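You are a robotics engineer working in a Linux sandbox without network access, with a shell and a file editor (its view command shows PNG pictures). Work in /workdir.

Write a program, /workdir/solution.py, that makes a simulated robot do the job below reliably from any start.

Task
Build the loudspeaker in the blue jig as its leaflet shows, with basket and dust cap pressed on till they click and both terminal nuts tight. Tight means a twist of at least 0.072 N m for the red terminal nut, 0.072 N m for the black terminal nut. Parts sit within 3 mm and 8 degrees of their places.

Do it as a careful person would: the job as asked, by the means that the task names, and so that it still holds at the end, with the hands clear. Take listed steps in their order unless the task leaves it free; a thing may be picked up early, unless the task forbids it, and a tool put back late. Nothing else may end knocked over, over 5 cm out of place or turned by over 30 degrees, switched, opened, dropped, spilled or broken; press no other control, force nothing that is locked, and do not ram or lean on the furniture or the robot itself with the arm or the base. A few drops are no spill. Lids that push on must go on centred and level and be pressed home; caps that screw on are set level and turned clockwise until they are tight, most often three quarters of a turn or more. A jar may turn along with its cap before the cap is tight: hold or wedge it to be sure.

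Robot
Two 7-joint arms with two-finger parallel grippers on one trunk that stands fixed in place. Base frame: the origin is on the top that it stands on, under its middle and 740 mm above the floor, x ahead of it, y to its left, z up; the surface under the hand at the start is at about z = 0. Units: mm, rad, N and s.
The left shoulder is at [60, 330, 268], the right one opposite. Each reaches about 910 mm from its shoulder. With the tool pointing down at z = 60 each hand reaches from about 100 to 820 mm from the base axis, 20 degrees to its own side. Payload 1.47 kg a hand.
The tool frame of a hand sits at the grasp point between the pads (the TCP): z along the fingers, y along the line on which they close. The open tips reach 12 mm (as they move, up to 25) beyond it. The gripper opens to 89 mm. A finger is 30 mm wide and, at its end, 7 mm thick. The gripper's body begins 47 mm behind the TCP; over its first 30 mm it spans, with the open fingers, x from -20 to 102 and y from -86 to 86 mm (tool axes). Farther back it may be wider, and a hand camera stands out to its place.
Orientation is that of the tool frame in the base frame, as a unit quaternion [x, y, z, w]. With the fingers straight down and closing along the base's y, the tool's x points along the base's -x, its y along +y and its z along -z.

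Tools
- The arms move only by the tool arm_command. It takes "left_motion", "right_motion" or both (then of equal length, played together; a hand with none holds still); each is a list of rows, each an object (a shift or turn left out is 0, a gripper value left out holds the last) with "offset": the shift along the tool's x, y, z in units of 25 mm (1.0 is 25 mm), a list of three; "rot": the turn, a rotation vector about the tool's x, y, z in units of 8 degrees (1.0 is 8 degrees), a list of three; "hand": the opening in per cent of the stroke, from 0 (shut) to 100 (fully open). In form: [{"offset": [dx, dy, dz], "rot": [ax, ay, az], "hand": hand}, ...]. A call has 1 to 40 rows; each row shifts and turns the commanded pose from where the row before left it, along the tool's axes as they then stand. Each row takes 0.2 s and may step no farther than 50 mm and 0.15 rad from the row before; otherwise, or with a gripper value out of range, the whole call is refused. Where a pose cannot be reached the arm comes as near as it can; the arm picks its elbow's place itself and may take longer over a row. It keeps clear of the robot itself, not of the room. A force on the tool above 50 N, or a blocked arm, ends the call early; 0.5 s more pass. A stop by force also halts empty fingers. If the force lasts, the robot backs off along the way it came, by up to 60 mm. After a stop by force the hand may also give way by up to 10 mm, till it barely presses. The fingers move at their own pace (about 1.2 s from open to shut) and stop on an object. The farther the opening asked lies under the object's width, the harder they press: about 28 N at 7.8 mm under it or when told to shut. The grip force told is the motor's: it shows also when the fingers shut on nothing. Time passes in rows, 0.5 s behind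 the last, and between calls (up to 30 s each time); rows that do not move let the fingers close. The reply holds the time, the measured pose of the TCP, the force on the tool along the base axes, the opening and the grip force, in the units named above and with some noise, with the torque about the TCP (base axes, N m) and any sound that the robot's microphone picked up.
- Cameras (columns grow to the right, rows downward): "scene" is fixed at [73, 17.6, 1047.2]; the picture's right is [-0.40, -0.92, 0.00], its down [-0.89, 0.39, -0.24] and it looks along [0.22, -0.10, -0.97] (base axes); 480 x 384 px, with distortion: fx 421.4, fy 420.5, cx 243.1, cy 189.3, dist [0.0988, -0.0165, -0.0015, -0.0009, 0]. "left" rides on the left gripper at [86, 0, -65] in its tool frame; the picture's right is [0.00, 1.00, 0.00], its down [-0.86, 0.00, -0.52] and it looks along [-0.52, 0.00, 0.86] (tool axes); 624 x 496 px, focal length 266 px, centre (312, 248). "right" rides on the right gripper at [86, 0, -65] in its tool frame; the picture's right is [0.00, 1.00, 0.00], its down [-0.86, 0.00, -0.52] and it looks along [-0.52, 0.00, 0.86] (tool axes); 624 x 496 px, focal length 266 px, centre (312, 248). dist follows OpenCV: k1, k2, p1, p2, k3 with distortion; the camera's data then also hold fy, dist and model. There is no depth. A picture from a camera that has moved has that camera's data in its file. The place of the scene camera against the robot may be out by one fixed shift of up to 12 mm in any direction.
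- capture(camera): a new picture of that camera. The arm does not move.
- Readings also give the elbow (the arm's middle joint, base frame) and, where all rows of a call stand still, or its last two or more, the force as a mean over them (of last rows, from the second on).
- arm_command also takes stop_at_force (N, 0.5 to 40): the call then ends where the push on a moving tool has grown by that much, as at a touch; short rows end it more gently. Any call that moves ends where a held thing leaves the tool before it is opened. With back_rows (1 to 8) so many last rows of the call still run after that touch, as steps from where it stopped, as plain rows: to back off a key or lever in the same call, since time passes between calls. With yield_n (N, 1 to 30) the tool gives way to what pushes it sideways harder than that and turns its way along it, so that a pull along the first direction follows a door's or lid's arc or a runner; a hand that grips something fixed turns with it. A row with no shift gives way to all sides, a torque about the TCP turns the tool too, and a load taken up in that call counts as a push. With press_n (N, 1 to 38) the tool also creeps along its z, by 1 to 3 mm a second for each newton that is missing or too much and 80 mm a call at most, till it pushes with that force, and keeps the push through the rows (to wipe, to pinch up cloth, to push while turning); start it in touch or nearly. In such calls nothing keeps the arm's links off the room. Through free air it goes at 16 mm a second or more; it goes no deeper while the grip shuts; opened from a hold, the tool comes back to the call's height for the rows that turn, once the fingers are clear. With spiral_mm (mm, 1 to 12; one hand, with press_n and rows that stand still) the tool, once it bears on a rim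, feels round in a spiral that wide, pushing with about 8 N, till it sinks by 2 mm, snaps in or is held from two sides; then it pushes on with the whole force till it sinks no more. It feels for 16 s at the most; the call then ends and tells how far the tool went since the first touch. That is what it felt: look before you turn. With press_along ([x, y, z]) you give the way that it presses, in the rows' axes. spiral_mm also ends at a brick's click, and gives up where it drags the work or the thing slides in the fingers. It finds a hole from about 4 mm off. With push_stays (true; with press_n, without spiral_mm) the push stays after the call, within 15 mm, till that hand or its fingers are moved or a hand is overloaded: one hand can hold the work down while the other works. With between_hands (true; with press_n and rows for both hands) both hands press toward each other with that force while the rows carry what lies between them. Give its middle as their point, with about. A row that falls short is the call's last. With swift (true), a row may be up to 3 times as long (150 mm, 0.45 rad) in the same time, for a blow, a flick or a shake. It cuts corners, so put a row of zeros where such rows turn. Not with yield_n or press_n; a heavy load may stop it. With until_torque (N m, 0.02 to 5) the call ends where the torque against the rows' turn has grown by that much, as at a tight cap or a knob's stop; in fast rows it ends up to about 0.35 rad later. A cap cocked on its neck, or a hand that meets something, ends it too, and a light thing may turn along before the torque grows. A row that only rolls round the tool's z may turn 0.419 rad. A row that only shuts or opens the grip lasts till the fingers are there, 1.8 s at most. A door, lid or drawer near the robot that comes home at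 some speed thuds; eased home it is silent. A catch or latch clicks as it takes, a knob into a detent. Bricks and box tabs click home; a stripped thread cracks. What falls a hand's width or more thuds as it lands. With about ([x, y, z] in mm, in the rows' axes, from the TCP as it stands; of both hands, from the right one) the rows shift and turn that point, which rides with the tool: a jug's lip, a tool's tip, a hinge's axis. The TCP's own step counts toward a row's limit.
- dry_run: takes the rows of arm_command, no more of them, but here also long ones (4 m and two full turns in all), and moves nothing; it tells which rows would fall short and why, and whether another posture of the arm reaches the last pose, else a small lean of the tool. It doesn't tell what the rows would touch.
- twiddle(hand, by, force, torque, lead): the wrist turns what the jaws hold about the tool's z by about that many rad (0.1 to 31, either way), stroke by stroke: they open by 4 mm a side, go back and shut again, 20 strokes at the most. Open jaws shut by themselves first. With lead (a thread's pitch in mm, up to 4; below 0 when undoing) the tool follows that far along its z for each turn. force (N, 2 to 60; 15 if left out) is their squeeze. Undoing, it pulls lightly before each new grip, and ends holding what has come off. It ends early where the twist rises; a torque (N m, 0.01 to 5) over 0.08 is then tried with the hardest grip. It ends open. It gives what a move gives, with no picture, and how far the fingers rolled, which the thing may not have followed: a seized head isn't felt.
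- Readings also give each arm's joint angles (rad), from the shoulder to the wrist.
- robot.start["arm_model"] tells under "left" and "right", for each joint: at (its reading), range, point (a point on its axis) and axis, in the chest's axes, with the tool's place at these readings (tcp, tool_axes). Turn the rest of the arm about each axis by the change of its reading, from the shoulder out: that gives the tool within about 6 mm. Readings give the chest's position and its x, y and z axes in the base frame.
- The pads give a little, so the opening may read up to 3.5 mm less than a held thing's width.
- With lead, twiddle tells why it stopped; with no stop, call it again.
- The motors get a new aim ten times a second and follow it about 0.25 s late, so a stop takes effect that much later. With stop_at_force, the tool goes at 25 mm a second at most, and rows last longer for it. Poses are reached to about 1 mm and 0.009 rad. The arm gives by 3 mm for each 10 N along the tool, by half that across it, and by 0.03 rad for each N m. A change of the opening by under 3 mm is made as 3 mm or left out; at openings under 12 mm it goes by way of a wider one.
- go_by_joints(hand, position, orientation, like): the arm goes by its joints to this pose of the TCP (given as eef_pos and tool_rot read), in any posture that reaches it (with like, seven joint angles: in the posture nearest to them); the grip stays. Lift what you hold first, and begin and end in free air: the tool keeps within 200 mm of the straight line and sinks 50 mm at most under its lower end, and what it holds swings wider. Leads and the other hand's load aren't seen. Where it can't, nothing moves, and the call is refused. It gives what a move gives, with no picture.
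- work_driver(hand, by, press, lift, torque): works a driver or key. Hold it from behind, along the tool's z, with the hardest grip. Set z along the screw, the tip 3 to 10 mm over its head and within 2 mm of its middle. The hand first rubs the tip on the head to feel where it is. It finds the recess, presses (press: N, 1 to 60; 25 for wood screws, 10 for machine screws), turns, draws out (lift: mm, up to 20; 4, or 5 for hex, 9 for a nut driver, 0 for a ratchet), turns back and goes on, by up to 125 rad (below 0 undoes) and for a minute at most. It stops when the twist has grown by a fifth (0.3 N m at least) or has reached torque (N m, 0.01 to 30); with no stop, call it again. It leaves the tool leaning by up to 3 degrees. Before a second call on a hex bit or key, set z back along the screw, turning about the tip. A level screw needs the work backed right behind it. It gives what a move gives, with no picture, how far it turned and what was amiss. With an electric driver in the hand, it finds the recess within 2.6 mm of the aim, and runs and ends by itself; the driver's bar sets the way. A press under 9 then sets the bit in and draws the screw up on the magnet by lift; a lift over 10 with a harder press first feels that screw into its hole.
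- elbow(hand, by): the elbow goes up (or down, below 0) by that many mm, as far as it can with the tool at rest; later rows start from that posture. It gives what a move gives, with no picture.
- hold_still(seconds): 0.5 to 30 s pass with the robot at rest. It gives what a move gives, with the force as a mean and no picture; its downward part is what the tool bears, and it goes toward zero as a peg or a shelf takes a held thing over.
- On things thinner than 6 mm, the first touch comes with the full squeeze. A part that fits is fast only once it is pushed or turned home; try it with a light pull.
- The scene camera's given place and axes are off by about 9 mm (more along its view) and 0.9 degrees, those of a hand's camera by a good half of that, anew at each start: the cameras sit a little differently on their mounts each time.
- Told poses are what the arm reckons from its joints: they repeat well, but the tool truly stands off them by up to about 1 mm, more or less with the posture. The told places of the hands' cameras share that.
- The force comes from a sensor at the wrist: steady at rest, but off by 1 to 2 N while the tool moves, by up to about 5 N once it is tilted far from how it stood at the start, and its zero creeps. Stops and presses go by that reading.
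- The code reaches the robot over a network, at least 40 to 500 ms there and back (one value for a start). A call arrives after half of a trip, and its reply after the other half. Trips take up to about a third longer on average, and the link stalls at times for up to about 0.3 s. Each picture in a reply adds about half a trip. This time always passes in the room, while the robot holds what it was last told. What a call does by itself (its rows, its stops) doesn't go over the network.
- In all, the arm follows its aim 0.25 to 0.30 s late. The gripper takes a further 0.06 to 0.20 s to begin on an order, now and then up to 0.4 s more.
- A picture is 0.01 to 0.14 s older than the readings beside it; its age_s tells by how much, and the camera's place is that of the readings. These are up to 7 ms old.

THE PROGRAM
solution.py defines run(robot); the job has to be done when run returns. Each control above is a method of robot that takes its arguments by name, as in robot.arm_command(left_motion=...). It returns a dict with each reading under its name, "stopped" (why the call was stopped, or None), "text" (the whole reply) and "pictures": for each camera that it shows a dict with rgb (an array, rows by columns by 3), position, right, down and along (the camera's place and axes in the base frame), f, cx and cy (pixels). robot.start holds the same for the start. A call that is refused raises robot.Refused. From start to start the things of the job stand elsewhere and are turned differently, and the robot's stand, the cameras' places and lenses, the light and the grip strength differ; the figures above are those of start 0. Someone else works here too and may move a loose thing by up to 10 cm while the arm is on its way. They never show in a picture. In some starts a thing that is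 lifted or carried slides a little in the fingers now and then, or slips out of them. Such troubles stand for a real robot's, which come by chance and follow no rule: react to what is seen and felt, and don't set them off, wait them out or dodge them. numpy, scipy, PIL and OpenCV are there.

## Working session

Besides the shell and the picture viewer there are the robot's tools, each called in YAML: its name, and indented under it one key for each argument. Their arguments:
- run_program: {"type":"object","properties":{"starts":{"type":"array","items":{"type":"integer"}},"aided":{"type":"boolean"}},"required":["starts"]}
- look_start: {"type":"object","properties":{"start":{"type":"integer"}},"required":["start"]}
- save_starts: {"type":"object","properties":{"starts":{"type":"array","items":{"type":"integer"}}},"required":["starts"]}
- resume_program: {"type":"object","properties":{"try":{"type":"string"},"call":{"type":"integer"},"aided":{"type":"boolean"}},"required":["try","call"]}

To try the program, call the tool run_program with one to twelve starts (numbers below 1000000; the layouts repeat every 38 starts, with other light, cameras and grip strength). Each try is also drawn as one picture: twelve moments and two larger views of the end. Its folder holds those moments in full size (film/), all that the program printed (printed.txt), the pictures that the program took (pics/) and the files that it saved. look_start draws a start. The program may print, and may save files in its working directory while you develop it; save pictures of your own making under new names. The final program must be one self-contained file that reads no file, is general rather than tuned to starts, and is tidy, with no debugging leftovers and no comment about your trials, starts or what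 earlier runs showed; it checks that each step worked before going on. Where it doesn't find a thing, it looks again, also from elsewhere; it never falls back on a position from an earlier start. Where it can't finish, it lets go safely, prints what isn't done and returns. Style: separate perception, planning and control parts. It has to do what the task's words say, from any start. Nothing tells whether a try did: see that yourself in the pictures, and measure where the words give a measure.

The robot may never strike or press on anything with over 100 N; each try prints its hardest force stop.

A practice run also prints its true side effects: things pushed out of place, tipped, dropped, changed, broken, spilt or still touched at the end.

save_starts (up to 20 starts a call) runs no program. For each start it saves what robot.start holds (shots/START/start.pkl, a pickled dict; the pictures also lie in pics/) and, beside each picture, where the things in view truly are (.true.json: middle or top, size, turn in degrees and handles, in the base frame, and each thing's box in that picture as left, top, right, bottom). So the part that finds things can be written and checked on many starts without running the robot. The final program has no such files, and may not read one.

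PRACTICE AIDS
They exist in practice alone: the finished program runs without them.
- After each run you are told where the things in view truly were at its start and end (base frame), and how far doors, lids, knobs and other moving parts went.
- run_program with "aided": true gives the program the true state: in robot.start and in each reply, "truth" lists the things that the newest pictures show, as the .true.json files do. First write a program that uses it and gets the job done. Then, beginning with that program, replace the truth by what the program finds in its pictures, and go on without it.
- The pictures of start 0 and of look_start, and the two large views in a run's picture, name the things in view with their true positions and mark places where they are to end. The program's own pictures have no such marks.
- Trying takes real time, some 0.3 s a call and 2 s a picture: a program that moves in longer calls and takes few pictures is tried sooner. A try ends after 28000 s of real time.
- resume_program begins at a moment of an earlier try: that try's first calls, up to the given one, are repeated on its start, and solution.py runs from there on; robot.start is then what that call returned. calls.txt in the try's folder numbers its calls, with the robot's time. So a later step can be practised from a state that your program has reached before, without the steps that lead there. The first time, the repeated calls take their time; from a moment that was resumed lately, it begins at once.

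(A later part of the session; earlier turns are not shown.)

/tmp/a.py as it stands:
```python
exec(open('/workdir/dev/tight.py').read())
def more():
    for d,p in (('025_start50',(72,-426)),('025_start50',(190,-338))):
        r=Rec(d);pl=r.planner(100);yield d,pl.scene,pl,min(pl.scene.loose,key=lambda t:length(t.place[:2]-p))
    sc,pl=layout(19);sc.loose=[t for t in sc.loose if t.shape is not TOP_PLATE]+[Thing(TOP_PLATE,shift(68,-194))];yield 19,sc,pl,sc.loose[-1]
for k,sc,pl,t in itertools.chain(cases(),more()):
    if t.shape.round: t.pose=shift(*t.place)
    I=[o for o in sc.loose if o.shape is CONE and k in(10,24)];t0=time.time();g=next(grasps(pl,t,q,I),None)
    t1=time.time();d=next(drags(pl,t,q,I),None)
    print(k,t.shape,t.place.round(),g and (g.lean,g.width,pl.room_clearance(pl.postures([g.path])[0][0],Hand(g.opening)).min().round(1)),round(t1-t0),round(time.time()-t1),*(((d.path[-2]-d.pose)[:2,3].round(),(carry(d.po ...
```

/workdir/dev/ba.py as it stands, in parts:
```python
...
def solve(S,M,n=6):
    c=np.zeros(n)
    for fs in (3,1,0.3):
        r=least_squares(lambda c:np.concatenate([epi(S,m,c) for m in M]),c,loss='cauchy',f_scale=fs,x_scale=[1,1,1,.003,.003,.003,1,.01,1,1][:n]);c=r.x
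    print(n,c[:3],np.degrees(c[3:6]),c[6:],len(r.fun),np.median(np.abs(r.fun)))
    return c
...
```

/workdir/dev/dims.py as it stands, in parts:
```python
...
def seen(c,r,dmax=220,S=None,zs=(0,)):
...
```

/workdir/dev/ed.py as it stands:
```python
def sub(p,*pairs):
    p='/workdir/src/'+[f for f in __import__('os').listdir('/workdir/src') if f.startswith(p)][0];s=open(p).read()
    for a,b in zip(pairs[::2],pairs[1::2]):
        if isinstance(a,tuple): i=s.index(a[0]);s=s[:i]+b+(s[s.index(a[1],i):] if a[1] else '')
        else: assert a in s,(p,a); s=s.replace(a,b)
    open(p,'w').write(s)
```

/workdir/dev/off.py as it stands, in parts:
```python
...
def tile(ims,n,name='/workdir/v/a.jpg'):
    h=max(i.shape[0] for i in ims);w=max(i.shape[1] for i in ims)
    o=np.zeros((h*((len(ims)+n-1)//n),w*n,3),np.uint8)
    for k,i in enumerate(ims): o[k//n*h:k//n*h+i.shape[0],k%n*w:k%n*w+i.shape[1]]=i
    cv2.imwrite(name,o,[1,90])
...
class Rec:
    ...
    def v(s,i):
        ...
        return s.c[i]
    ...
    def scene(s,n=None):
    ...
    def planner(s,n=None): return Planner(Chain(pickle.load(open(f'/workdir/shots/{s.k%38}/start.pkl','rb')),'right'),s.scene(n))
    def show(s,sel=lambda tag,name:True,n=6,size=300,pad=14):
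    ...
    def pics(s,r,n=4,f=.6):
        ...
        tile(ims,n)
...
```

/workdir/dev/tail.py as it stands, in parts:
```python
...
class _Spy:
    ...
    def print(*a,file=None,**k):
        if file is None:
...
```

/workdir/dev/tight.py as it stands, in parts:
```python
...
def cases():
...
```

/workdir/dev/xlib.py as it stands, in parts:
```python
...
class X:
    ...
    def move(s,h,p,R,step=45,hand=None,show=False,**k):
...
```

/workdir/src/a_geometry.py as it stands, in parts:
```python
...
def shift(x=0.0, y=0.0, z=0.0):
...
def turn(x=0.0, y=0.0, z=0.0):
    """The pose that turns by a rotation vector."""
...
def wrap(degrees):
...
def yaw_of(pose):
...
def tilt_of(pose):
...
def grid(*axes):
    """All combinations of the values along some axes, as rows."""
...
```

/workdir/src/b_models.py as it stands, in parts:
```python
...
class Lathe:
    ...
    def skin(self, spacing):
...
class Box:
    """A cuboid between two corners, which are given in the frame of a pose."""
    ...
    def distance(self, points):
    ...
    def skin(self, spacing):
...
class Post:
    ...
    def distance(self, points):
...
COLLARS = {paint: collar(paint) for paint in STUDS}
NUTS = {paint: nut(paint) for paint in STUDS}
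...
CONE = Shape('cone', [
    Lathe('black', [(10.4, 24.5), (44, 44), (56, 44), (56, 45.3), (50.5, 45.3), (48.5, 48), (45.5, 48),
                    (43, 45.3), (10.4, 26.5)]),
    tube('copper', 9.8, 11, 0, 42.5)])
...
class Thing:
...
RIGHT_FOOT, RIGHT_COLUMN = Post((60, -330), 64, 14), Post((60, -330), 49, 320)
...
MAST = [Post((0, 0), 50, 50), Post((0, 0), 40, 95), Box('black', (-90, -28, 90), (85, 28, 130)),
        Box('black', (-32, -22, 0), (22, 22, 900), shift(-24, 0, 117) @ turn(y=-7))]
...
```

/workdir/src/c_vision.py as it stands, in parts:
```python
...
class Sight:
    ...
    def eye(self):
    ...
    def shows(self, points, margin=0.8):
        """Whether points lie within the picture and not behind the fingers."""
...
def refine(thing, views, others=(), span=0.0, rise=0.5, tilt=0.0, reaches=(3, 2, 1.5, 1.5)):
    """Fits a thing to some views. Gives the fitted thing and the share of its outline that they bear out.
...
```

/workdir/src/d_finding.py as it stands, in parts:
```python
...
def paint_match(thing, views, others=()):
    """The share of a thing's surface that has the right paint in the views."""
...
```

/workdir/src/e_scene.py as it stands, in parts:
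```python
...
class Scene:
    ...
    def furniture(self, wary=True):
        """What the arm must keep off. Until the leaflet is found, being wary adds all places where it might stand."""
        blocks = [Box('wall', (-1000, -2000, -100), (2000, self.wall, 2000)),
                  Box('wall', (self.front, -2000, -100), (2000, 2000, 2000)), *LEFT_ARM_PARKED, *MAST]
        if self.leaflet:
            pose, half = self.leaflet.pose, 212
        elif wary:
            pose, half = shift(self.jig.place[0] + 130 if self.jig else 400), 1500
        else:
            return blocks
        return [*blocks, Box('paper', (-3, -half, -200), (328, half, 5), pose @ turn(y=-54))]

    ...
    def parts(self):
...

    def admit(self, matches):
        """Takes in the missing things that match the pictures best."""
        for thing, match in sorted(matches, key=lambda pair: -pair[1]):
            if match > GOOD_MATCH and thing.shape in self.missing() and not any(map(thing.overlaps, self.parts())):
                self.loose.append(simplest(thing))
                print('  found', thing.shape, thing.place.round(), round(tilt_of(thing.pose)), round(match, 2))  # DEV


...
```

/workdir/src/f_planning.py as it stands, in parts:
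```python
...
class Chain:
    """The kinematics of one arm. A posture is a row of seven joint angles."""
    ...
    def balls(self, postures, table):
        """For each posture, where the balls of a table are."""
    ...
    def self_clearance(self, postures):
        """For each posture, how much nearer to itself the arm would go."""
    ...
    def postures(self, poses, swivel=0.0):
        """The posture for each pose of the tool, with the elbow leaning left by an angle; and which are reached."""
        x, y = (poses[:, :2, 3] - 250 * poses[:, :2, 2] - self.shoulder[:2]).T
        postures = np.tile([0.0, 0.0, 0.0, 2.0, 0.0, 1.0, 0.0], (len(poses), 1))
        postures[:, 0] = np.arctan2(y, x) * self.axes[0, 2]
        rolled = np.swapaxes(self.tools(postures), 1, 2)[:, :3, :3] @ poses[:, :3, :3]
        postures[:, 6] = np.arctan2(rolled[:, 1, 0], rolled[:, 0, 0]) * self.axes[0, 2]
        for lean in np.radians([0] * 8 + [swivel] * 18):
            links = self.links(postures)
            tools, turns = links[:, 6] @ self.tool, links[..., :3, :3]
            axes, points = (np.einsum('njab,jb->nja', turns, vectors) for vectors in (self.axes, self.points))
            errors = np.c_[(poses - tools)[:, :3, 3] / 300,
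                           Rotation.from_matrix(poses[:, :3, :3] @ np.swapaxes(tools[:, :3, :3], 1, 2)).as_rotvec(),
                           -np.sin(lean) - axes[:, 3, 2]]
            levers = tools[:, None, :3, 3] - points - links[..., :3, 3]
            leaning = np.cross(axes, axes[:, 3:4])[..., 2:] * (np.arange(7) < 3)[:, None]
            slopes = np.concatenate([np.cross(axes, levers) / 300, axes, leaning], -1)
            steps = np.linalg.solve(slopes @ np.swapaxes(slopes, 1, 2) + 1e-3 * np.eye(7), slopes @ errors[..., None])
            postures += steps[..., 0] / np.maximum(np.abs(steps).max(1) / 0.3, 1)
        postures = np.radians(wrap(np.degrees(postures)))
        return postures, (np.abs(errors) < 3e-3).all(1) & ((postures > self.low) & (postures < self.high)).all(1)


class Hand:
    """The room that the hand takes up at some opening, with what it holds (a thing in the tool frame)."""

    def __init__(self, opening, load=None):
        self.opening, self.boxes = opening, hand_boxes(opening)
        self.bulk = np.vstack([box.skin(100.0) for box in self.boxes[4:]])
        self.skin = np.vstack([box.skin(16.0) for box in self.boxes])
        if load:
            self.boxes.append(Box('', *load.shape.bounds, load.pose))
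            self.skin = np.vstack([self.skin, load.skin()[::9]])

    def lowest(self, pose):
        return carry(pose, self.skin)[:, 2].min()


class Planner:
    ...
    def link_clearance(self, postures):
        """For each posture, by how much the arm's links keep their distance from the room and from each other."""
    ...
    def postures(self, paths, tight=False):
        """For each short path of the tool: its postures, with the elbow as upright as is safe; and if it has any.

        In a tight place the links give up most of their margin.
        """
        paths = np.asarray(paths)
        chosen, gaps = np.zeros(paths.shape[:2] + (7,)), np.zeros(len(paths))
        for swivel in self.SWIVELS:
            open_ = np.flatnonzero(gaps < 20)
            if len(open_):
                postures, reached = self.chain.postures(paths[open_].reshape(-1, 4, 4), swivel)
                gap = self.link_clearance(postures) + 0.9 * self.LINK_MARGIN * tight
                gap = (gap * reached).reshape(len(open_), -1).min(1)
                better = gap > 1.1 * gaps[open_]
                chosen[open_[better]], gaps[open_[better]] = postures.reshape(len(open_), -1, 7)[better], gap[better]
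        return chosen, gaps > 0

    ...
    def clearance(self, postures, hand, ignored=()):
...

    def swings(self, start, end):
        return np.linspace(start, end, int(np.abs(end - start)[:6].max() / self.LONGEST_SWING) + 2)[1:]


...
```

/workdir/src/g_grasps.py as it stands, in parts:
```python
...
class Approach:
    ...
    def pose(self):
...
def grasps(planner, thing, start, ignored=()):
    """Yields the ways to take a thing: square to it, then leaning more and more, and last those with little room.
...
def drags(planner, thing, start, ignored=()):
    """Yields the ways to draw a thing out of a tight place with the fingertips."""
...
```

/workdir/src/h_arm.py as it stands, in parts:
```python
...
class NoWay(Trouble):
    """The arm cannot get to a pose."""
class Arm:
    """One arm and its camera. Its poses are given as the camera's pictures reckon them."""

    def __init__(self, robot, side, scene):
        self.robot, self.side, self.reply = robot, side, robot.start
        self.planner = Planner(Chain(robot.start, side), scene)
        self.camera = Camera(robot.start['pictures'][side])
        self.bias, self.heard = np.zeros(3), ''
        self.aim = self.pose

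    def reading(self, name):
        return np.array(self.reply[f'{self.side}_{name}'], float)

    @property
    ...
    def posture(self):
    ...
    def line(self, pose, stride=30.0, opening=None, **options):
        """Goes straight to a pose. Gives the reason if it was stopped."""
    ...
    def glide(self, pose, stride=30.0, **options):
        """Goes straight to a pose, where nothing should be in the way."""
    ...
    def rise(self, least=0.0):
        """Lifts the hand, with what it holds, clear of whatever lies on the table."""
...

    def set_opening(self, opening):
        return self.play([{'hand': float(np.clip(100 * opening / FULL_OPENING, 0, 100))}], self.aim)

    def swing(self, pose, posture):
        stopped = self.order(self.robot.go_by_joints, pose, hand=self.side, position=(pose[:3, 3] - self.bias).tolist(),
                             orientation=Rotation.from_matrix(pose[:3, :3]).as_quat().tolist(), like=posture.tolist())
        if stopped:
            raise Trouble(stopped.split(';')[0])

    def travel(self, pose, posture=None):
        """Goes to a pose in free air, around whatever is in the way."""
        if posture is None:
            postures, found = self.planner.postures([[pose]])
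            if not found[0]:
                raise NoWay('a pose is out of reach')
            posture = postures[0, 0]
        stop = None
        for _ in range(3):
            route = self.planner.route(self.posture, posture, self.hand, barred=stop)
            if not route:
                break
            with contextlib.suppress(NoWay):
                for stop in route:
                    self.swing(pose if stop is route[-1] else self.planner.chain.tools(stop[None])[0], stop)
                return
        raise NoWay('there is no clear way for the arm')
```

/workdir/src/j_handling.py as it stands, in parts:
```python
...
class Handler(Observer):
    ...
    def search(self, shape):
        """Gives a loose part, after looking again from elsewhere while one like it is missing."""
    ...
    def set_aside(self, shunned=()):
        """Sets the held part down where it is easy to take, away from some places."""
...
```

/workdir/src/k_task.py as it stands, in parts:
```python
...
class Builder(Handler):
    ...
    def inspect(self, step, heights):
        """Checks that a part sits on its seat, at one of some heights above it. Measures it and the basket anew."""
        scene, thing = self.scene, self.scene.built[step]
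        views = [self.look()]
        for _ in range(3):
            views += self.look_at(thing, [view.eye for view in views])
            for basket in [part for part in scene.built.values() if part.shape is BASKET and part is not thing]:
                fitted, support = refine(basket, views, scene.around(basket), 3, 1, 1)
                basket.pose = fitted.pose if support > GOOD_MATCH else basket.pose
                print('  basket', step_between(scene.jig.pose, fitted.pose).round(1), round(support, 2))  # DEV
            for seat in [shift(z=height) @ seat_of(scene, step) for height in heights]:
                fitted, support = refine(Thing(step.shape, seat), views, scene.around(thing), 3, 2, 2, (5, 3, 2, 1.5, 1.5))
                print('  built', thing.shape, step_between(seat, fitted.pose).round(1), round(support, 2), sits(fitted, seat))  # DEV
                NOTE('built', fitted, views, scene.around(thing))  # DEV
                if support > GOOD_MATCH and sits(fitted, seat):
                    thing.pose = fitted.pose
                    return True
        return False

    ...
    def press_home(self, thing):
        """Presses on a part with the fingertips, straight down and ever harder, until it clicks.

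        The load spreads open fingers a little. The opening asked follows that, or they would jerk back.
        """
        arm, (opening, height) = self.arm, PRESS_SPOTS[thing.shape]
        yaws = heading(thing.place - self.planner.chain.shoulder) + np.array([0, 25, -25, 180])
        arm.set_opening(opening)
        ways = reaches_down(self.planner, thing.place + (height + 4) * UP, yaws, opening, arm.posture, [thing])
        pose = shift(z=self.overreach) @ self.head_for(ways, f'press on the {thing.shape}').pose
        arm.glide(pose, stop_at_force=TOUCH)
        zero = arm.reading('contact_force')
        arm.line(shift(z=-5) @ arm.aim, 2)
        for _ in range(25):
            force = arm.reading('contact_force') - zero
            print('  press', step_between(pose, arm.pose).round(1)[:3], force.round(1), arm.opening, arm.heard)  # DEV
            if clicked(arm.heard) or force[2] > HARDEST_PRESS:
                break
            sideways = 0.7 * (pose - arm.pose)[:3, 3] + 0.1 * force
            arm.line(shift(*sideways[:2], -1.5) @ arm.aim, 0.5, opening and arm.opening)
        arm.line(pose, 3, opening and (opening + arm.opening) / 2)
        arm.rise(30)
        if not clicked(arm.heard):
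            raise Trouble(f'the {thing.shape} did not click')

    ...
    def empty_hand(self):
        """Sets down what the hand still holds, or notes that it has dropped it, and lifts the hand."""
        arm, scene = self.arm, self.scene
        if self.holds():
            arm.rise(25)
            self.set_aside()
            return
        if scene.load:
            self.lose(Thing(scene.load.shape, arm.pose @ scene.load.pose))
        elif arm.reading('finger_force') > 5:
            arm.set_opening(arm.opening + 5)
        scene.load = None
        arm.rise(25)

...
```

View /workdir/v/a.jpg

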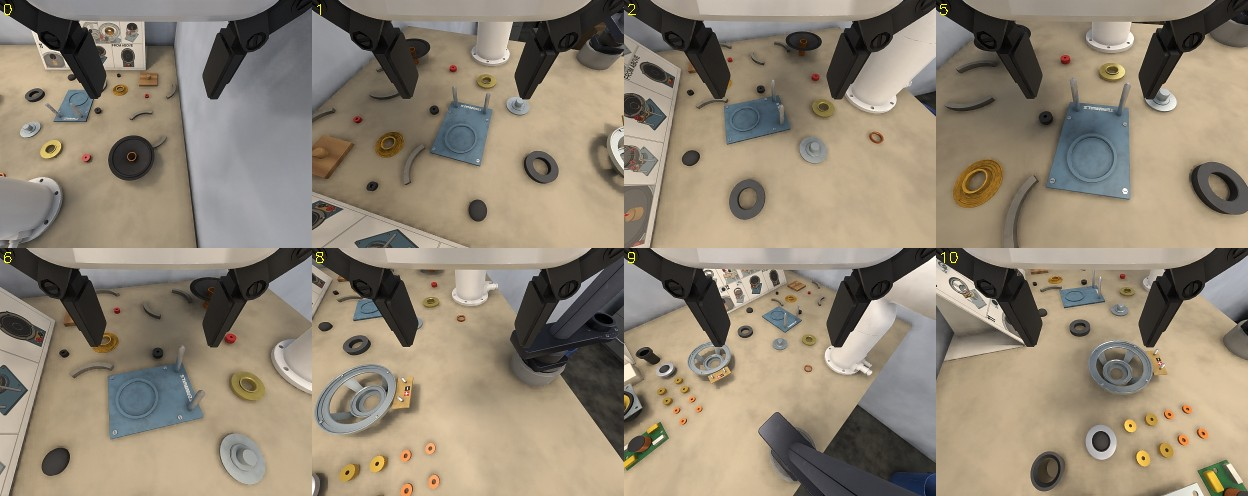

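```bash
cd /workdir; ./pr 028_start79 150 | sed -n 72,100p; cat > /tmp/b.py <<'E'
exec(open('/workdir/dev/off.py').read())
r=Rec('028_start79');c=Thing(CONE,shift(165,-552));n=Thing(NUTS['red'],shift(171,-424))
print([(i,r.shots[i]['call'],round(refine(c,[r.v(i)])[1],1),round(paint_match(n,[r.v(i)]),1)) for i in range(17,72) if r.v(i).shows(c.skin()).mean()>.6])
E
python /tmp/b.py | sed 's/np.float64//g'
```

```text
--- black collar 462.1 254
locate black collar [0.4 0.6 -0.3] [513.7 -458.2 -0.2] 0.85
down black collar lean 0 15 14.7 True [-0.8 0.3 -0.3 0 0 0.2]
grip [0.1 -0.2 0] 0.95
load 14.7 [0.1 -0.3 0] 0.3
seat [-0.3 -0.1 -1.3 0.1 -0.1 -0.2] [-0.3 0.3 -0.2] False
basket [0.3 -0.9 28 -0.4 0.3 -0.2] 0.81
built black collar [-0.1 0.4 1 0 0.5 0] 0.94 True
--- red collar 504.8 279
locate red collar [0.3 0.7 -0.5] [402.1 -576.7 -0.2] 0.92
down red collar lean 0 15 14.5 True [-0.4 0 -0.4 0.1 -0.1 0]
grip [0.1 -0.6 0] 0.97
load 14.5 [0.1 -0.3 0] 0.3
seat [0.3 -0.4 -0.9 0.2 0.2 0.2] [-0.1 -0.1 -0.3] False
basket [0.5 -0.7 28.2 -0.6 0.4 0.4] 0.81
built red collar [0.4 -0.2 1 0.2 0.1 0] 0.92 True
--- red nut 548.8 305
locate red nut [0.7 -0.2 0.6] [172.1 -424.5 0.7] 0.98
down red nut lean 16 20.5 20.7 False [0 -0.1 0.7 -0.2 0.1 0.1]
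grip [-5 -0.4 1.4] 0.59
load 20.7 [-6.7 0.2 2.4 -3.2 1.6 0.9] 3.5
aside [285 -487 29.] 4 [0.3 -0.3 0.9 0.1 -0.1 0.1]
forget cone [165 -552 1.]
found cone [204 -482 48.] 180 0.99
found red nut [277 -481 0.] 0 0.98
found gasket segment [210 -613 0.] 0 0.88
either way [(0, np.float64(0.3), np.float64(0.97)), (180, np.float64(1.2), np.float64(0.92))]
locate red nut [0.1 0.6 0.3] [277 -479.9 0.3] 0.97
down red nut lean 0 20.5 20.7 True [-0.3 0.3 -0.1 0 0.1 0.2]
[(24, 102, (1.0), 0.8), (36, 155, (0.4), 1.0), (37, 162, (0.5), 1.0), (40, 173, (1.0), 0.9), (42, 182, (1.0), 0.9), (44, 193, (0.2), 0.9), (62, 279, (1.0), 0.9), (68, 305, (1.0), 0.9), (69, 309, (1.0), 0.9), (70, 312, (1.0), 0.9)]
```

```bash
cd /workdir; ./lg 028_start79 309 332 170 | grep -v '^#'; cat > /tmp/b.py <<'E'
exec(open('/workdir/dev/off.py').read())
r=Rec('028_start79');print([(i,r.shots[i]['call']) for i in range(69,77)]);r.pics(range(69,77),4,.5)
E
python /tmp/b.py
```

```text
310 gj {'position': [191.75,-443.19,117.26],} -> 558.0 [191.8,-443.5,117.1] [0.1,0.3,-0.1] [-0.03,0.0,0.02] 33.6 0.0 []
313 ac {(4,{[0.004,-0.005,0.902],}),'stop_at_force': 5.0} -> 564.0 [174.9,-425.6,30.9] [0.1,0.0,1.0] [-0.04,-0.03,0.02] 34.0 0.3 []
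314 ac {(1,{'hand': 0.0})} -> 565.8 [174.8,-425.7,31.1] [-0.2,0.1,0.7] [-0.05,0.03,0.01] 20.7 28.3 []
317 ac {(7,{[0.001,0.001,-0.524],})} -> 569.6 [192.4,-443.8,118.7] [0.0,0.3,0.0] [-0.03,-0.02,0.0] 20.7 27.4 []
318 gj {'position': [285.14,-486.01,118.56],} -> 571.7 [285.6,-485.9,118.2] [-0.3,0.3,0.1] [-0.04,-0.08,-0.01] 20.7 28.1 []
321 ac {(3,{[0.29,-0.007,1.024],}),'stop_at_force': 5.0} -> 577.2 [285.0,-485.3,38.6] [0.0,0.4,-0.2] [-0.03,-0.02,0.01] 20.7 27.9 []
322 ac {(14,{[0.011,-0.0,0.037],}),'stop_at_force': 3} -> 580.2 [285.4,-486.0,31.2] [0.1,0.5,0.3] [-0.05,0.02,0.02] 20.7 28.1 ["stopped in row 11: force's line,as far alo
323 ac {(1,{'hand': 30.934})} -> 581.4 [285.4,-486.0,31.1] [0.2,0.2,0.1] [-0.03,0.0,0.01] 27.6 0.0 []
324 ac {(6,{[-0.16,0.002,-0.558],})} -> 583.5 [285.3,-486.3,118.6] [-0.3,0.1,-0.2] [-0.01,-0.05,0.0] 27.6 0.1 []
325 ac {(1,{'hand': 100.0})} -> 585.5 [285.4,-486.4,118.4] [-0.2,0.4,-0.1] [-0.05,-0.04,0.0] 88.8 0.1 []
326 gj {'position': [264.01,-488.01,190.78],} -> 588.0 [263.7,-488.2,190.8] [-0.4,0.1,-0.5] [0.0,-0.08,-0.01] 88.8 0.0 []
329 gj {'position': [263.89,-408.21,190.69],} -> 595.1 [263.7,-408.4,190.7] [0.1,0.2,0.2] [-0.02,-0.02,0.0] 88.8 0.1 []
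332 ac {(1,{'hand': 37.683})} -> 600.6 [263.6,-408.2,190.5] [0.2,0.2,-0.2] [-0.01,0.0,0.01] 34.0 0.1 []
[(69, 309), (70, 312), (71, 316), (72, 320), (73, 328), (74, 331), (75, 335), (76, 338)]
```

View /workdir/v/a.jpg

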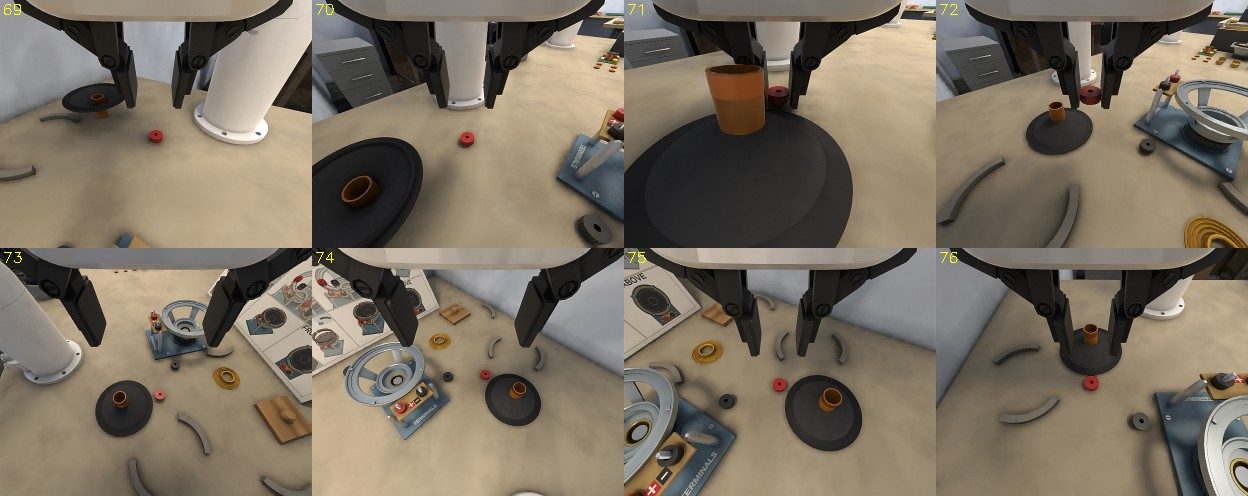

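```bash
cd /workdir; grep -B2 -A3 -m1 "^REFUSED" runs/028_start78/log.txt | cut -c1-300; grep "^REFUSED" runs/028_start78/log.txt | cut -c40-130 | sed -n '4,18p'; grep -A3 "no way to fit the cone" runs/028_start78/log.txt | cut -c1-300;  ./pr 028_start78 150 | awk '/left the tool/{n++} n>=2' | head -32; grep -c "^REFUSED" runs/028*/log.txt
```

```text
#   grip [ 0.9  0.2  0.  -0.  -0.   0. ] 0.7
514 arm_command {'right_motion': (6, {'offset': [0.008, -0.004, -0.591], 'rot': [0.0, 0.0, 0.0]})} -> 1074.4 [439.1, -525.6, 150.5] [0.6, 0.3, -0.6] [-0.05, 0.06, -0.03] 22.1 28.1 [1.206, 0.199, -1.716, 2.299, 0.264, 0.909, -2.224] ["right joints allow a turn about the tool's z of: [5.934, -0.873]"]
REFUSED go_by_joints {'hand': 'right', 'position': [419.8, -462.87, 123.78], 'like': [0.44, -0.03, -0.86, 2.37, 0.14, 0.95, -2.05]} it found no way there; nothing moved
#   REFUSED go_by_joints it found no way there; nothing moved
REFUSED go_by_joints {'hand': 'right', 'position': [420.93, -331.36, 146.38], 'like': [0.75, -0.16, -0.86, 2.39, 0.13, 1.04, -2.27]} it found no way there; nothing moved
#   REFUSED go_by_joints it found no way there; nothing moved
'position': [419.8, -462.87, 123.78], 'like': [0.44, -0.03, -0.86, 2.37, 0.14, 0.95, -2.05]
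'position': [422.59, -331.6, 146.34], 'like': [0.75, -0.15, -0.86, 2.39, 0.13, 1.04, -2.0]}
'position': [419.8, -462.87, 123.78], 'like': [0.44, -0.03, -0.86, 2.37, 0.14, 0.95, -2.05]
'position': [419.8, -462.87, 123.78], 'like': [0.44, -0.03, -0.86, 2.37, 0.14, 0.95, -2.05]
'position': [425.9, -334.73, 146.28], 'like': [0.74, -0.14, -0.86, 2.38, 0.13, 1.04, -1.49]
'position': [419.8, -462.87, 123.78], 'like': [0.44, -0.03, -0.86, 2.37, 0.14, 0.95, -2.05]
'position': [419.8, -462.87, 123.78], 'like': [0.44, -0.03, -0.86, 2.37, 0.14, 0.95, -2.05]
'position': [426.65, -336.79, 146.25], 'like': [0.74, -0.14, -0.86, 2.38, 0.13, 1.04, -1.23
'position': [419.8, -462.87, 123.78], 'like': [0.44, -0.03, -0.86, 2.37, 0.14, 0.95, -2.05]
'position': [425.46, -339.39, 146.2], 'like': [0.73, -0.15, -0.86, 2.39, 0.13, 1.03, -0.71]
'position': [408.84, -332.67, 147.92], 'like': [0.72, -0.21, -0.86, 2.43, 0.13, 1.05, -0.72
'position': [425.46, -339.39, 146.2], 'like': [0.73, -0.15, -0.86, 2.39, 0.13, 1.03, -0.71]
'position': [419.8, -462.87, 123.78], 'like': [0.44, -0.03, -0.86, 2.37, 0.14, 0.95, -2.05]
'position': [423.83, -339.22, 146.21], 'like': [0.73, -0.15, -0.86, 2.39, 0.13, 1.03, -0.45
'position': [419.8, -462.87, 123.78], 'like': [0.44, -0.03, -0.86, 2.37, 0.14, 0.95, -2.05]
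# Trouble: there is no way to fit the cone.
515 arm_command {'right_motion': (2, {'offset': [0.009, -0.005, -0.5], 'rot': [0.0, 0.0, 0.0]})} -> 1098.5 [438.2, -526.0, 175.6] [0.5, -0.2, -0.4] [0.01, 0.05, -0.04] 22.1 27.7 [1.309, 0.267, -1.845, 2.262, 0.316, 0.997, -2.269] ["right joints allow a turn about the tool's z of: [5.934, -0.873]"]
516 go_by_joints {'hand': 'right', 'position': [411.43, -392.08, 114.38], 'like': [0.95, -0.02, -1.23, 2.38, 0.22, 1.04, -1.96]} -> 1101.8 [411.5, -392.1, 114.4] [0.5, -0.1, -0.7] [0.01, 0.08, -0.02] 22.1 27.8 [0.853, -0.014, -1.141, 2.379, 0.218, 1.04, -1.96] []
517 go_by_joints {'hand': 'right', 'position': [384.21, -293.44, 159.87], 'like': [0.59, -0.3, -0.61, 2.5, 0.12, 1.08, -1.64]} -> 1103.5 [383.9, -293.3, 160.5] [0.8, 0.1, -0.6] [-0.01, 0.1, -0.01] 22.1 27.3 [0.571, -0.302, -0.606, 2.498, 0.122, 1.08, -1.648] []
Trouble: stopped in row 6 (right hand): the held thing left the tool.
found gasket segment [318 -502 0] 0 0.72
--- gasket segment 2117.4 1054
locate gasket segment [-0.3 -0.6 -0.1 0 0 0.7] [318.2 -502.1 -0.1] 0.74
down gasket segment lean 0 10.5 12.0 False [0.3 0.3 0.3 0.1 0.1 0.3]
grip [1.2 -0.1 0 0 0 1.3] 0.88
load 12.0 [-0.1 0 0 0 0 -0.2] 0.1
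aside [318 -504 28.] 0 [-0.4 -0.2 -0.3 0.1 -0.1 -0.1]
locate gasket segment [-0.9 -0.2 -0.1 0 0 -0.1] [317.1 -502.7 -0.1] 0.71
down gasket segment lean 0 10.5 12.0 False [-0.2 -0.2 -0.3 0 0 -0.2]
grip [0.1 -0.2 0 0 0 1] 0.73
load 12.0 [-0.1 0.1 0] 0.1
aside [318 -504 28.] 0 [0 0 0 0.1 0 0.1]
locate gasket segment [-1.2 -0.4 -0.1 0 0 0.6] [316.8 -502.9 -0.1] 0.72
down gasket segment lean 0 10.5 12.0 False [-0.2 0 0 0.2 0.1 -0.2]
grip [0.8 -0.2 0 0 0 2.4] 0.89
load 12.0 [0 0.1 0 0 0 -0.4] 0.1
aside [318 -504 28.] 0 [0.2 0 -0.2 -0.2 -0.2 -0.1]
locate gasket segment [0 -0.3 -0.1 0 0 0.1] [318 -502.8 -0.1] 0.73
down gasket segment lean 0 10.5 12.0 False [0 -0.6 0.2 0.2 0.1 -0.2]
grip [0.1 -0.1 0 0 0 1.2] 0.82
load 12.0 [-0.1 0 0 0 0 -0.1] 0.1
aside [318 -504 28.] 0 [0.3 0 -0.5]
locate gasket segment [-0.3 0.2 -0.1 0 0 -0.1] [317.7 -502.3 -0.1] 0.67
down gasket segment lean 0 10.5 12.0 False [-0.2 -0.1 0.2 0.3 -0.1 0.1]
grip [-2.5 -0.1 0 0 0 -2.2] 0.79
load 12.0 [2.4 -0.3 1.3 1.2 1.2 3.8] 2.7
aside [321 -503 28.] 2 [0.5 0.1 0.1 0 0.1 0.1]
found gasket segment [316 -503 0] 0 0.74
locate gasket segment [4.5 2.1 -0.1 0 0 -4.7] [320.3 -501.2 -0.1] 0.68
locate gasket segment [-1.4 -0.7 -0.3 0 0 1.3] [319 -501.8 -0.4] 0.69
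down gasket segment lean 0 10.5 12.0 False [0.1 0.3 0.4 0.2 0.2 0.2]
runs/028_start39/log.txt:6
runs/028_start42/log.txt:0
runs/028_start51/log.txt:0
runs/028_start77/log.txt:0
runs/028_start78/log.txt:18
runs/028_start79/log.txt:0
runs/028_start80/log.txt:0
runs/028_start81/log.txt:0
```

```bash
cd /workdir; grep -B1 -m1 "^REFUSED" runs/028_start39/log.txt | cut -c1-300;grep -h "^REFUSED" runs/028_start39/log.txt | cut -c40-200; cat > /tmp/b.py <<'E'
exec(open('/workdir/dev/off.py').read())
for d in sorted(glob.glob('/workdir/runs/02[258]_*')):
    if not os.path.exists(d+'/rec.pkl'): continue
    try: pl=Rec(d.split('/')[-1]).planner()
    except Exception as e: print(d,e);continue
    q0=None;ok=[];seen=set()
    for l in open(d+'/log.txt'):
        def info(q):
            b=pl.chain.balls(q[None],Chain.BALLS)[0];w=pl.scene.furniture()[0].distance(b)-Chain.BALLS[:,4];lf=pl.scene.furniture()[-1].distance(b)-Chain.BALLS[:,4]
            return np.array([w.min(),w.argmin(),lf.min(),min((m.distance(b)-Chain.BALLS[:,4]).min() for m in MAST),pl.chain.self_clearance(q[None])[0]]).round()
        if l.startswith('REFUSED') and tuple(q0) not in seen: seen.add(tuple(q0));print(d[-11:],q0,info(q0),info(np.array(eval(re.search(r"'like': (\[.*?\])",l)[1]))),l[-45:-1])
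        m=re.match(r'(\d+) (\w+) (.*) -> .*? (\[[-0-9., e]*\]) \[[]"\']',l)
        if m:
            if m[2]=='go_by_joints' and q0 is not None: ok.append(info(q0))
            q0=np.array(eval(m[4]))
    print(d[-11:],'ok mins',np.min(ok,0))
E
python /tmp/b.py
```

```text
288 arm_command {'right_motion': (7, {'offset': [0.002, 0.002, -0.521], 'rot': [0.0, 0.0, 0.0]})} -> 493.2 [128.0, -122.9, 117.3] [0.0, 0.9, -0.5] [-0.15, 0.02, 0.01] 20.9 27.9 [0.756, -0.553, 0.525, 2.798, 0.255, 1.134, 2.868] ["right joints allow a turn about the tool's z of: [1.047, -6.283]"]
REFUSED go_by_joints {'hand': 'right', 'position': [161.25, -77.38, 117.32], 'like': [0.42, -0.47, 0.6, 2.74, 0.57, 1.05, -2.54]} it found no way there; nothing moved
'position': [161.25, -77.38, 117.32], 'like': [0.42, -0.47, 0.6, 2.74, 0.57, 1.05, -2.54]} it found no way there; nothing moved
'position': [161.25, -77.38, 152.32], 'like': [0.47, -0.55, 0.52, 2.69, 0.52, 1.18, -2.5]} it found no way there; nothing moved
'position': [161.25, -77.38, 117.32], 'like': [0.42, -0.47, 0.6, 2.74, 0.57, 1.05, -2.54]} it found no way there; nothing moved
'position': [159.83, -72.03, 117.32], 'like': [1.09, -0.3, 0.0, 2.67, 0.18, 1.02, -2.68]} it found no way there; nothing moved
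'position': [159.83, -72.03, 152.32], 'like': [0.43, -0.46, 0.62, 2.6, 0.41, 1.22, -2.89]} it found no way there; nothing moved
'position': [159.83, -72.03, 117.32], 'like': [1.09, -0.3, 0.0, 2.67, 0.18, 1.02, -2.68]} it found no way there; nothing moved
/022_start0 [ 0.38 -0.66  0.46  2.81  0.43  0.98  1.74] [ 22.   7. 395. 160.  63.] [ 41.   7. 419. 159. -14.]  2.42]} it found no way there; nothing moved
/022_start0 [ 0.01 -1.2   0.89  2.68  0.81  1.51 -1.99] [ 98.   7. 479.  92.  60.] [ 68.   7. 406. 148.  -9.] -2.36]} it found no way there; nothing moved
/022_start0 ok mins [ 12.   0. 129.  35.  12.]
/022_start2 [ 0.62  0.76  0.02  1.05 -0.02  1.33  2.47] [208.   0. 129. 161. 301.] [208.   0. 210. 153. 310.] -0.68]} it found no way there; nothing moved
/022_start2 ok mins [ 35.   0. 129.  65.  34.]
/022_start3 ok mins [ 29.   0. 152.  40.  12.]
/022_start5 ok mins [ 10.   0. 139.  30.  12.]
/022_start6 ok mins [ 67.   7. 150.  19.  18.]
/022_start7 ok mins [ 24.   0. 150.  70.  13.]
025_start39 ok mins [ 18.   0. 160.  34.  25.]
025_start42 [ 2.16  0.3  -0.75  2.26 -0.24  1.49  2.72] [ 62.   1. 424.  61. 169.] [107.   0. 428.  99. 178.]  -0.3]} it found no way there; nothing moved
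025_start42 [ 2.17  0.23 -0.76  2.24 -0.28  1.56  2.73] [ 62.   1. 437.  69. 173.] [107.   0. 428.  99. 178.]  -0.3]} it found no way there; nothing moved
025_start42 [ 2.18  0.16 -0.76  2.22 -0.31  1.64  2.75] [ 61.   1. 451.  76. 174.] [107.   0. 428.  99. 178.]  -0.3]} it found no way there; nothing moved
025_start42 [ 2.18  0.1  -0.75  2.19 -0.33  1.72  2.75] [ 61.   1. 465.  83. 174.] [107.   0. 428.  99. 178.]  -0.3]} it found no way there; nothing moved
025_start42 [ 2.18  0.06 -0.74  2.15 -0.35  1.79  2.75] [ 61.   1. 479.  89. 169.] [107.   0. 428.  99. 178.]  -0.3]} it found no way there; nothing moved
025_start42 ok mins [ 14.   0. 130.  27.  24.]
025_start44 ok mins [12.  7. 91. 11.  6.]
025_start50 [-0.45 -1.14  0.    2.39 -0.01  1.89  0.08] [ 93.  13. 467. 138.  63.] [ 46.  15. 460. 121.  -1.] -0.12]} it found no way there; nothing moved
025_start50 [-0.55 -0.68  0.51  2.87  0.33  1.2   2.94] [122.  13. 322. 134.  37.] [ 56.  15. 318. 164.  77.] -1.88]} it found no way there; nothing moved
025_start50 ok mins [  7.   0. 129.  60.   4.]
025_start51 ok mins [ -1.   0. 127.  28.  35.]
025_start57 ok mins [ 16.   0. 152.  54.  31.]
028_start39 [ 0.76 -0.55  0.53  2.8   0.26  1.13  2.87] [ 18.   7. 460. 118.  61.] [ 52.   7. 401. 153.  65.] -2.54]} it found no way there; nothing moved
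028_start39 ok mins [ 12.   0. 145.  60.  23.]
028_start42 ok mins [ -5.   0. 130.  29.  29.]
028_start51 ok mins [ -8.   0. 152.  48.  22.]
028_start77 ok mins [  7.   0. 139.  58.  22.]
028_start78 [ 1.21  0.2  -1.72  2.3   0.26  0.91 -2.22] [  9.  15. 243. 195. 146.] [ 25.  13. 222. 160. 137.] -2.05]} it found no way there; nothing moved
028_start78 ok mins [  9.   0. 118.  40.  27.]
028_start79 ok mins [ 32.   0. 156.  35.  23.]
028_start80 ok mins [11.  0. 93. 52. 15.]
028_start81 ok mins [ -5.   0. 134.  28.  12.]
```

```bash
cd /workdir; ./pr 028_start78 150 | awk '/no grip/{n++} n>=2' | grep -v -e '^---' | head -36;  cat > /tmp/b.py <<'E'
exec(open('/workdir/dev/off.py').read())
r=Rec('028_start78');r.notes=[n for n in r.notes if n[0]=='locate'][-14::2][:6];r.show(n=4,size=290,pad=30)
E
python /tmp/b.py
```

```text
Trouble: no grip suits the gasket segment.
locate gasket segment [-1 -0.6 0 0 0 1.3] [317 -503.1 0] 0.72
down gasket segment lean 0 10.5 12.0 False [0.4 0.1 -0.3 0.2 0.2 0.1]
grip [1.9 0 0 0 0 1.5] 0.82
load 12.0 [-0.3 -0.1 1.1 -0.9 1.2 0.7] 0.5
aside [317 -504 28.] 0 [0.2 0.3 0.4 -0.1 -0.1 -0.2]
locate gasket segment [-1.1 -0.3 -0.1 0 0 -0.2] [316.9 -502.8 -0.1] 0.69
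down gasket segment lean 0 10.5 12.0 False [0.3 0 0.4 0.1 0 0.1]
grip [0.6 -0.1 0 0 0 0.6] 0.82
load 12.0 [0 0 0 0 0 0.1] 0.0
aside [318 -504 29.] 0 [0.3 0.3 0 0.1 0.1 0]
locate gasket segment [0.4 0.6 0 0 0 -1] [318.4 -501.9 0] 0.7
down gasket segment lean 0 10.5 12.0 False [0 0.1 0.2 0.1 0 0.2]
grip [0 -0.1 0 0 0 -0.1] 0.85
load 12.0 [0 0 0 0 0 -0.2] 0.1
aside [319 -504 28.] 0 [0.5 -0.4 0.1 0 0 -0.2]
locate gasket segment [0.2 0.2 -0.2 0 0 -0.5] [318.2 -502.3 -0.2] 0.7
down gasket segment lean 0 10.5 12.0 False [-0.5 0.1 0 0.2 0.1 0.1]
grip [-3 -0.1 0 0 0 -2.1] 0.79
load 12.0 [2.2 -0.3 1.4 0.9 0.5 3.7] 2.7
aside [321 -502 28.] 1 [0.2 0.6 0 -0.1 0 -0.1]
found gasket segment [320 -500 0] 0 0.74
locate gasket segment [0.3 -0.5 -0.1 0 0 0.1] [320.3 -500.2 -0.1] 0.58
down gasket segment lean 0 10.5 12.0 False [0.1 0.2 0.1 -0.1 0 0.1]
grip [-0.6 -0.1 0] 0.79
load 12.0 [-0.1 0.1 0 0 0 0.3] 0.1
aside [318 -504 28.] 0 [0.3 -0.1 -0.3]
locate gasket segment [-2.8 -0.9 -0.2 0 0 3] [315.2 -503.4 -0.2] 0.54
Trouble: the gasket segment is not where it was.
found gasket segment [318 -502 0] 0 0.79
locate gasket segment [-5.1 -1.9 -0.3 0 0 6.1] [313.1 -504 -0.3] 0.58
locate gasket segment [4.5 1.1 0 0 0 -5] [317.6 -502.9 -0.3] 0.56
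locate gasket segment [-3.7 -1 0.2 0 0 4.1] [313.9 -503.9 -0.1] 0.55
Trouble: the gasket segment is not where it was.
found gasket segment [318 -502 0] 0 0.79
locate gasket segment [-5.6 -1.8 -0.2 0 0 7] [312.9 -504 -0.2] 0.6
```

View /workdir/v/a.jpg

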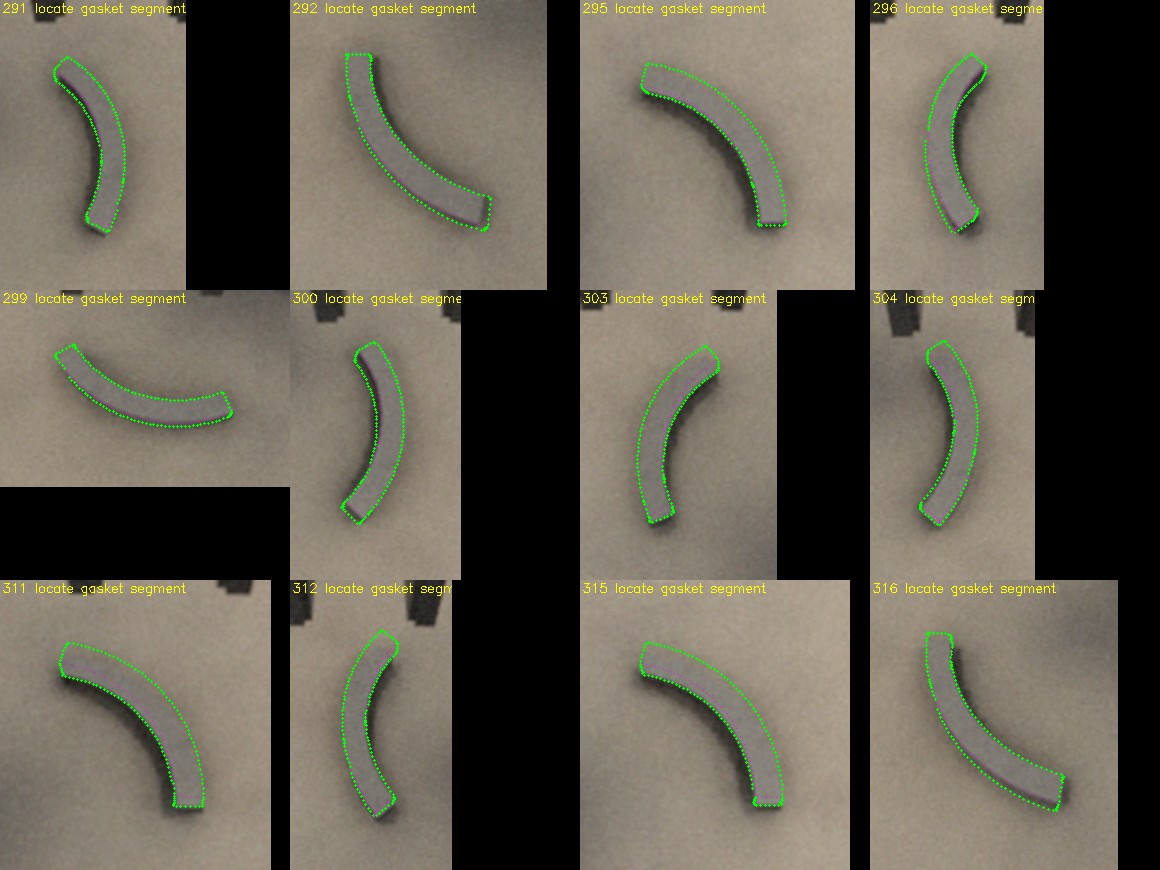

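```bash
cd /workdir; cp -r src /tmp/src_028; cat > /tmp/e.py <<'E'
exec(open('/workdir/dev/ed.py').read())
sub('f_',('        for lean in np.radians([0] * 8','class Hand:'),'''        return self.follow(postures, poses, [0] * 8 + [swivel] * 18, 0.3)

    def follow(self, postures, poses, swivels=(None,) * 18, stride=0.12):
        """Leads postures to poses of the tool, stride by stride. Gives the postures and which poses are reached.

        Where no swivel is asked of the elbow, the joints turn as little as they can, as they do on a straight move.
        """
        for swivel in swivels:
            links = self.links(postures)
            tools, turns = links[:, 6] @ self.tool, links[..., :3, :3]
            axes, points = (np.einsum('njab,jb->nja', turns, vectors) for vectors in (self.axes, self.points))
            errors = np.c_[(poses - tools)[:, :3, 3] / 300,
                           Rotation.from_matrix(poses[:, :3, :3] @ np.swapaxes(tools[:, :3, :3], 1, 2)).as_rotvec()]
            slopes = np.dstack([np.cross(axes, tools[:, None, :3, 3] - points - links[..., :3, 3]) / 300, axes])
            if swivel is not None:
                errors = np.c_[errors, -np.sin(np.radians(swivel)) - axes[:, 3, 2]]
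                slopes = np.dstack([slopes, np.cross(axes, axes[:, 3:4])[..., 2] * (np.arange(7) < 3)])
            steps = np.linalg.solve(slopes @ np.swapaxes(slopes, 1, 2) + 1e-3 * np.eye(7), slopes @ errors[..., None])
            postures = postures + steps[..., 0] / np.maximum(np.abs(steps).max(1) / stride, 1)
        postures = np.radians(wrap(np.degrees(postures)))
        return postures, (np.abs(errors) < 3e-3).all(1) & ((postures > self.low) & (postures < self.high)).all(1)


''',
('                postures, reached = self.chain.postures(paths[open_]','        return chosen, gaps > 0'),'''                stages = [self.chain.postures(paths[open_, 0], swivel)]
                for poses in np.swapaxes(paths[open_, 1:], 0, 1):
                    stages.append(self.chain.follow(stages[-1][0], poses))
                gap = np.min([(self.link_clearance(postures) + 0.9 * self.LINK_MARGIN * tight) * reached
                              for postures, reached in stages], 0)
                better = gap > 1.1 * gaps[open_]
                chosen[open_[better]] = np.stack([postures for postures, _ in stages], 1)[better]
                gaps[open_[better]] = gap[better]
''',
'''    def swings(self, start, end):''','''    def sidestep(self, posture, hand):
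        """A short straight shift that gives the arm the most room."""
        shifts = np.array([shift(*step) for step in grid((0, 25, -25), (0, 25, -25), (0, 25))])
        ends, reached = self.chain.follow(np.tile(posture, (len(shifts), 1)), shifts @ self.chain.tools(posture[None]))
        gaps = np.minimum(self.link_clearance(ends), [3 * self.clearance(end[None], hand) for end in ends])
        return shifts[np.where(reached, gaps, -np.inf).argmax()]

    def swings(self, start, end):''')
sub('h_','''    """One arm and its camera. Its poses are given as the camera's pictures reckon them."""
''','''    """One arm and its camera. Its poses are given as the camera's pictures reckon them.

    `aim` is the pose last asked for, and `entry` is where the hand's last journey through free air ended.
    """
''','''        self.aim = self.pose

    def reading''','''        self.aim = self.entry = self.pose

    def reading''',
'''    def set_opening(''','''    def back_out(self):
        """Takes the hand back the way that it came in."""
        self.glide(shift(*(self.entry - self.aim)[:3, 3]) @ self.aim, 15)
        self.rise()

    def set_opening(''',
'''like=posture.tolist())
''','''like=posture.tolist())
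        self.entry = self.aim
''',
('        for _ in range(3):\n            route =',"        raise NoWay('there is no clear"),'''        for attempt in range(3):
            route = self.planner.route(self.posture, posture, self.hand, barred=stop)
            if not route:
                break
            with contextlib.suppress(NoWay):
                for stop in route:
                    self.swing(pose if stop is route[-1] else self.planner.chain.tools(stop[None])[0], stop)
                return
            if attempt == 1:
                self.glide(self.planner.sidestep(self.posture, self.hand) @ self.aim)
''')
sub('e_',"Box('paper', (-3, -half, -200), (328, half, 5), pose @ turn(y=-54))","Box('paper', (-1, -half, -200), (328, half, 2), pose @ turn(y=-54))","self.leaflet.pose, 212","self.leaflet.pose, 211",
'''and not any(map(thing.overlaps, self.parts())):''','''and self.has_room_for(thing):''',
'''    def admit(self''','''    def has_room_for(self, thing):
        blocks = [*self.furniture(wary=False), RIGHT_FOOT, RIGHT_COLUMN]
        return (all((block.distance(thing.skin()) < -3).mean() < 0.15 for block in blocks)
                and not any(map(thing.overlaps, self.parts())))

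    def admit(self''')
sub('k_','''            arm.rise(25)
            self.set_aside()''','''            arm.back_out()
            self.set_aside()''','''        scene.load = None
        arm.rise(25)''','''        scene.load = None
        arm.back_out()''',
'arm.line(shift(z=-5) @ arm.aim, 2)','arm.line(shift(z=-5) @ arm.aim, 0.25)')
E
python /tmp/e.py; time python /tmp/a.py;  cat > /tmp/b.py <<'E'
exec(open('/workdir/dev/off.py').read())
r=Rec('028_start42');pl=r.planner(281);t=[t for t in pl.scene.loose if t.shape is COLLARS['black']][0];q=r.states[281]['q']
print(t.middle,tilt_of(t.pose),t.pose[:3,2],pl.scene.leaflet.place,yaw_of(pl.scene.leaflet.pose),pl.scene.furniture()[-1].distance(t.skin()).min(),pl.scene.has_room_for(t))
for g in itertools.islice(grasps(pl,t,q),3): print(g.lean,g.pose[:3,2],g.merit)
print(next(drags(pl,t,q),None) is not None)
r=Rec('028_start79');print([r.scene().has_room_for(Thing(t.shape,t.pose)) for t in r.scene().loose],[[(b.distance(t.skin())<-3).mean() for b in r.scene().furniture()] for t in r.scene().loose[1:2]])
E
python /tmp/b.py
```

```text
0 gasket segment [ 362. -466.    0.] None 3 28
9 gasket segment [ 144. -499.    0.] None 2 3 [74. 42.] [-26.  20.  13.] [-0.56  0.   -0.83] -0.1 158.0
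10 black collar [ 345. -773.    0.] (29, 15, np.float64(1.1)) 3 6
16 red collar [ 318. -571.    0.] (42, 15, np.float64(4.7)) 2 6
28 black nut [ 618. -374.    0.] None 5 8
31 gasket segment [ 401. -467.    0.] (12, 10.5, np.float64(0.6)) 2 12 [-25.  43.] [27. -9. 13.] [-0.   -0.56 -0.83] -9.1 3.5
31 black nut [  2. -74.   0.] (12, 20.5, np.float64(96.0)) 3 1 [-74. -43.] [27. 16. 13.] [ 0.63  0.37 -0.68] -9.6 -0.4
33 gasket segment [ 344. -576.    0.] (50, 77.8, np.float64(7.4)) 1 2 [-108.   62.] [48. -4. 16.] [-0.   -0.73 -0.68] -9.1 2.1
5 gasket segment [ 208. -431.    0.] (50, 10.5, np.float64(6.6)) 1 3 [74. 42.] [-20. -12.   9.] [-0.48 -0.28 -0.83] 4.9 18.5
7 gasket segment [  51. -458.   -2.] (29, 10.5, np.float64(13.1)) 2 2 [-125.    0.] [40. -4. 16.] [ 0.73 -0.   -0.68] -10.6 158.2
24 gasket segment [  56. -250.    0.] (34, 10.5, np.float64(7.8)) 1 14 [108.  62.] [-52.  -3.  16.] [-0.37 -0.63 -0.68] -12.1 160.0
025_start50 gasket segment [  72. -426.   -0.] (46, 10.5, np.float64(151.1)) 2 21 [85.  0.] [-36.  -3.  10.] [-0.73  0.   -0.68] -9.6 159.5
025_start50 gasket segment [ 190. -338.   -0.] (16, 10.5, np.float64(13.2)) 1 3 [85.  0.] [-13.  18.   9.] [-0.48 -0.28 -0.83] -0.3 18.8
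19 top plate [  68. -194.    0.] (25, 54, np.float64(22.8)) 1 2 [42. 74.] [-21. -36.  18.] [-0.37 -0.63 -0.68] 1.0 5.9
[ 545.74 -326.29    9.01] 62.876413593095535 [0.89 0.01 0.46] [ 552.01 -136.47   -0.02] -0.4931915777186243 -1.425128438971626 False
29 [ 0.83 -0.12 -0.55] -8.026657909443571
38 [-0.19 -0.11 -0.98] -2.4986900105343555
True
[False, False, False] [[np.float64(0.0), np.float64(0.0), np.float64(0.0), np.float64(0.0), np.float64(0.0), np.float64(0.379746835443038), np.float64(0.0), np.float64(0.0), np.float64(0.0), np.float64(0.0)]]
real	2m22.958s
user	2m22.103s
sys	0m0.410s
```

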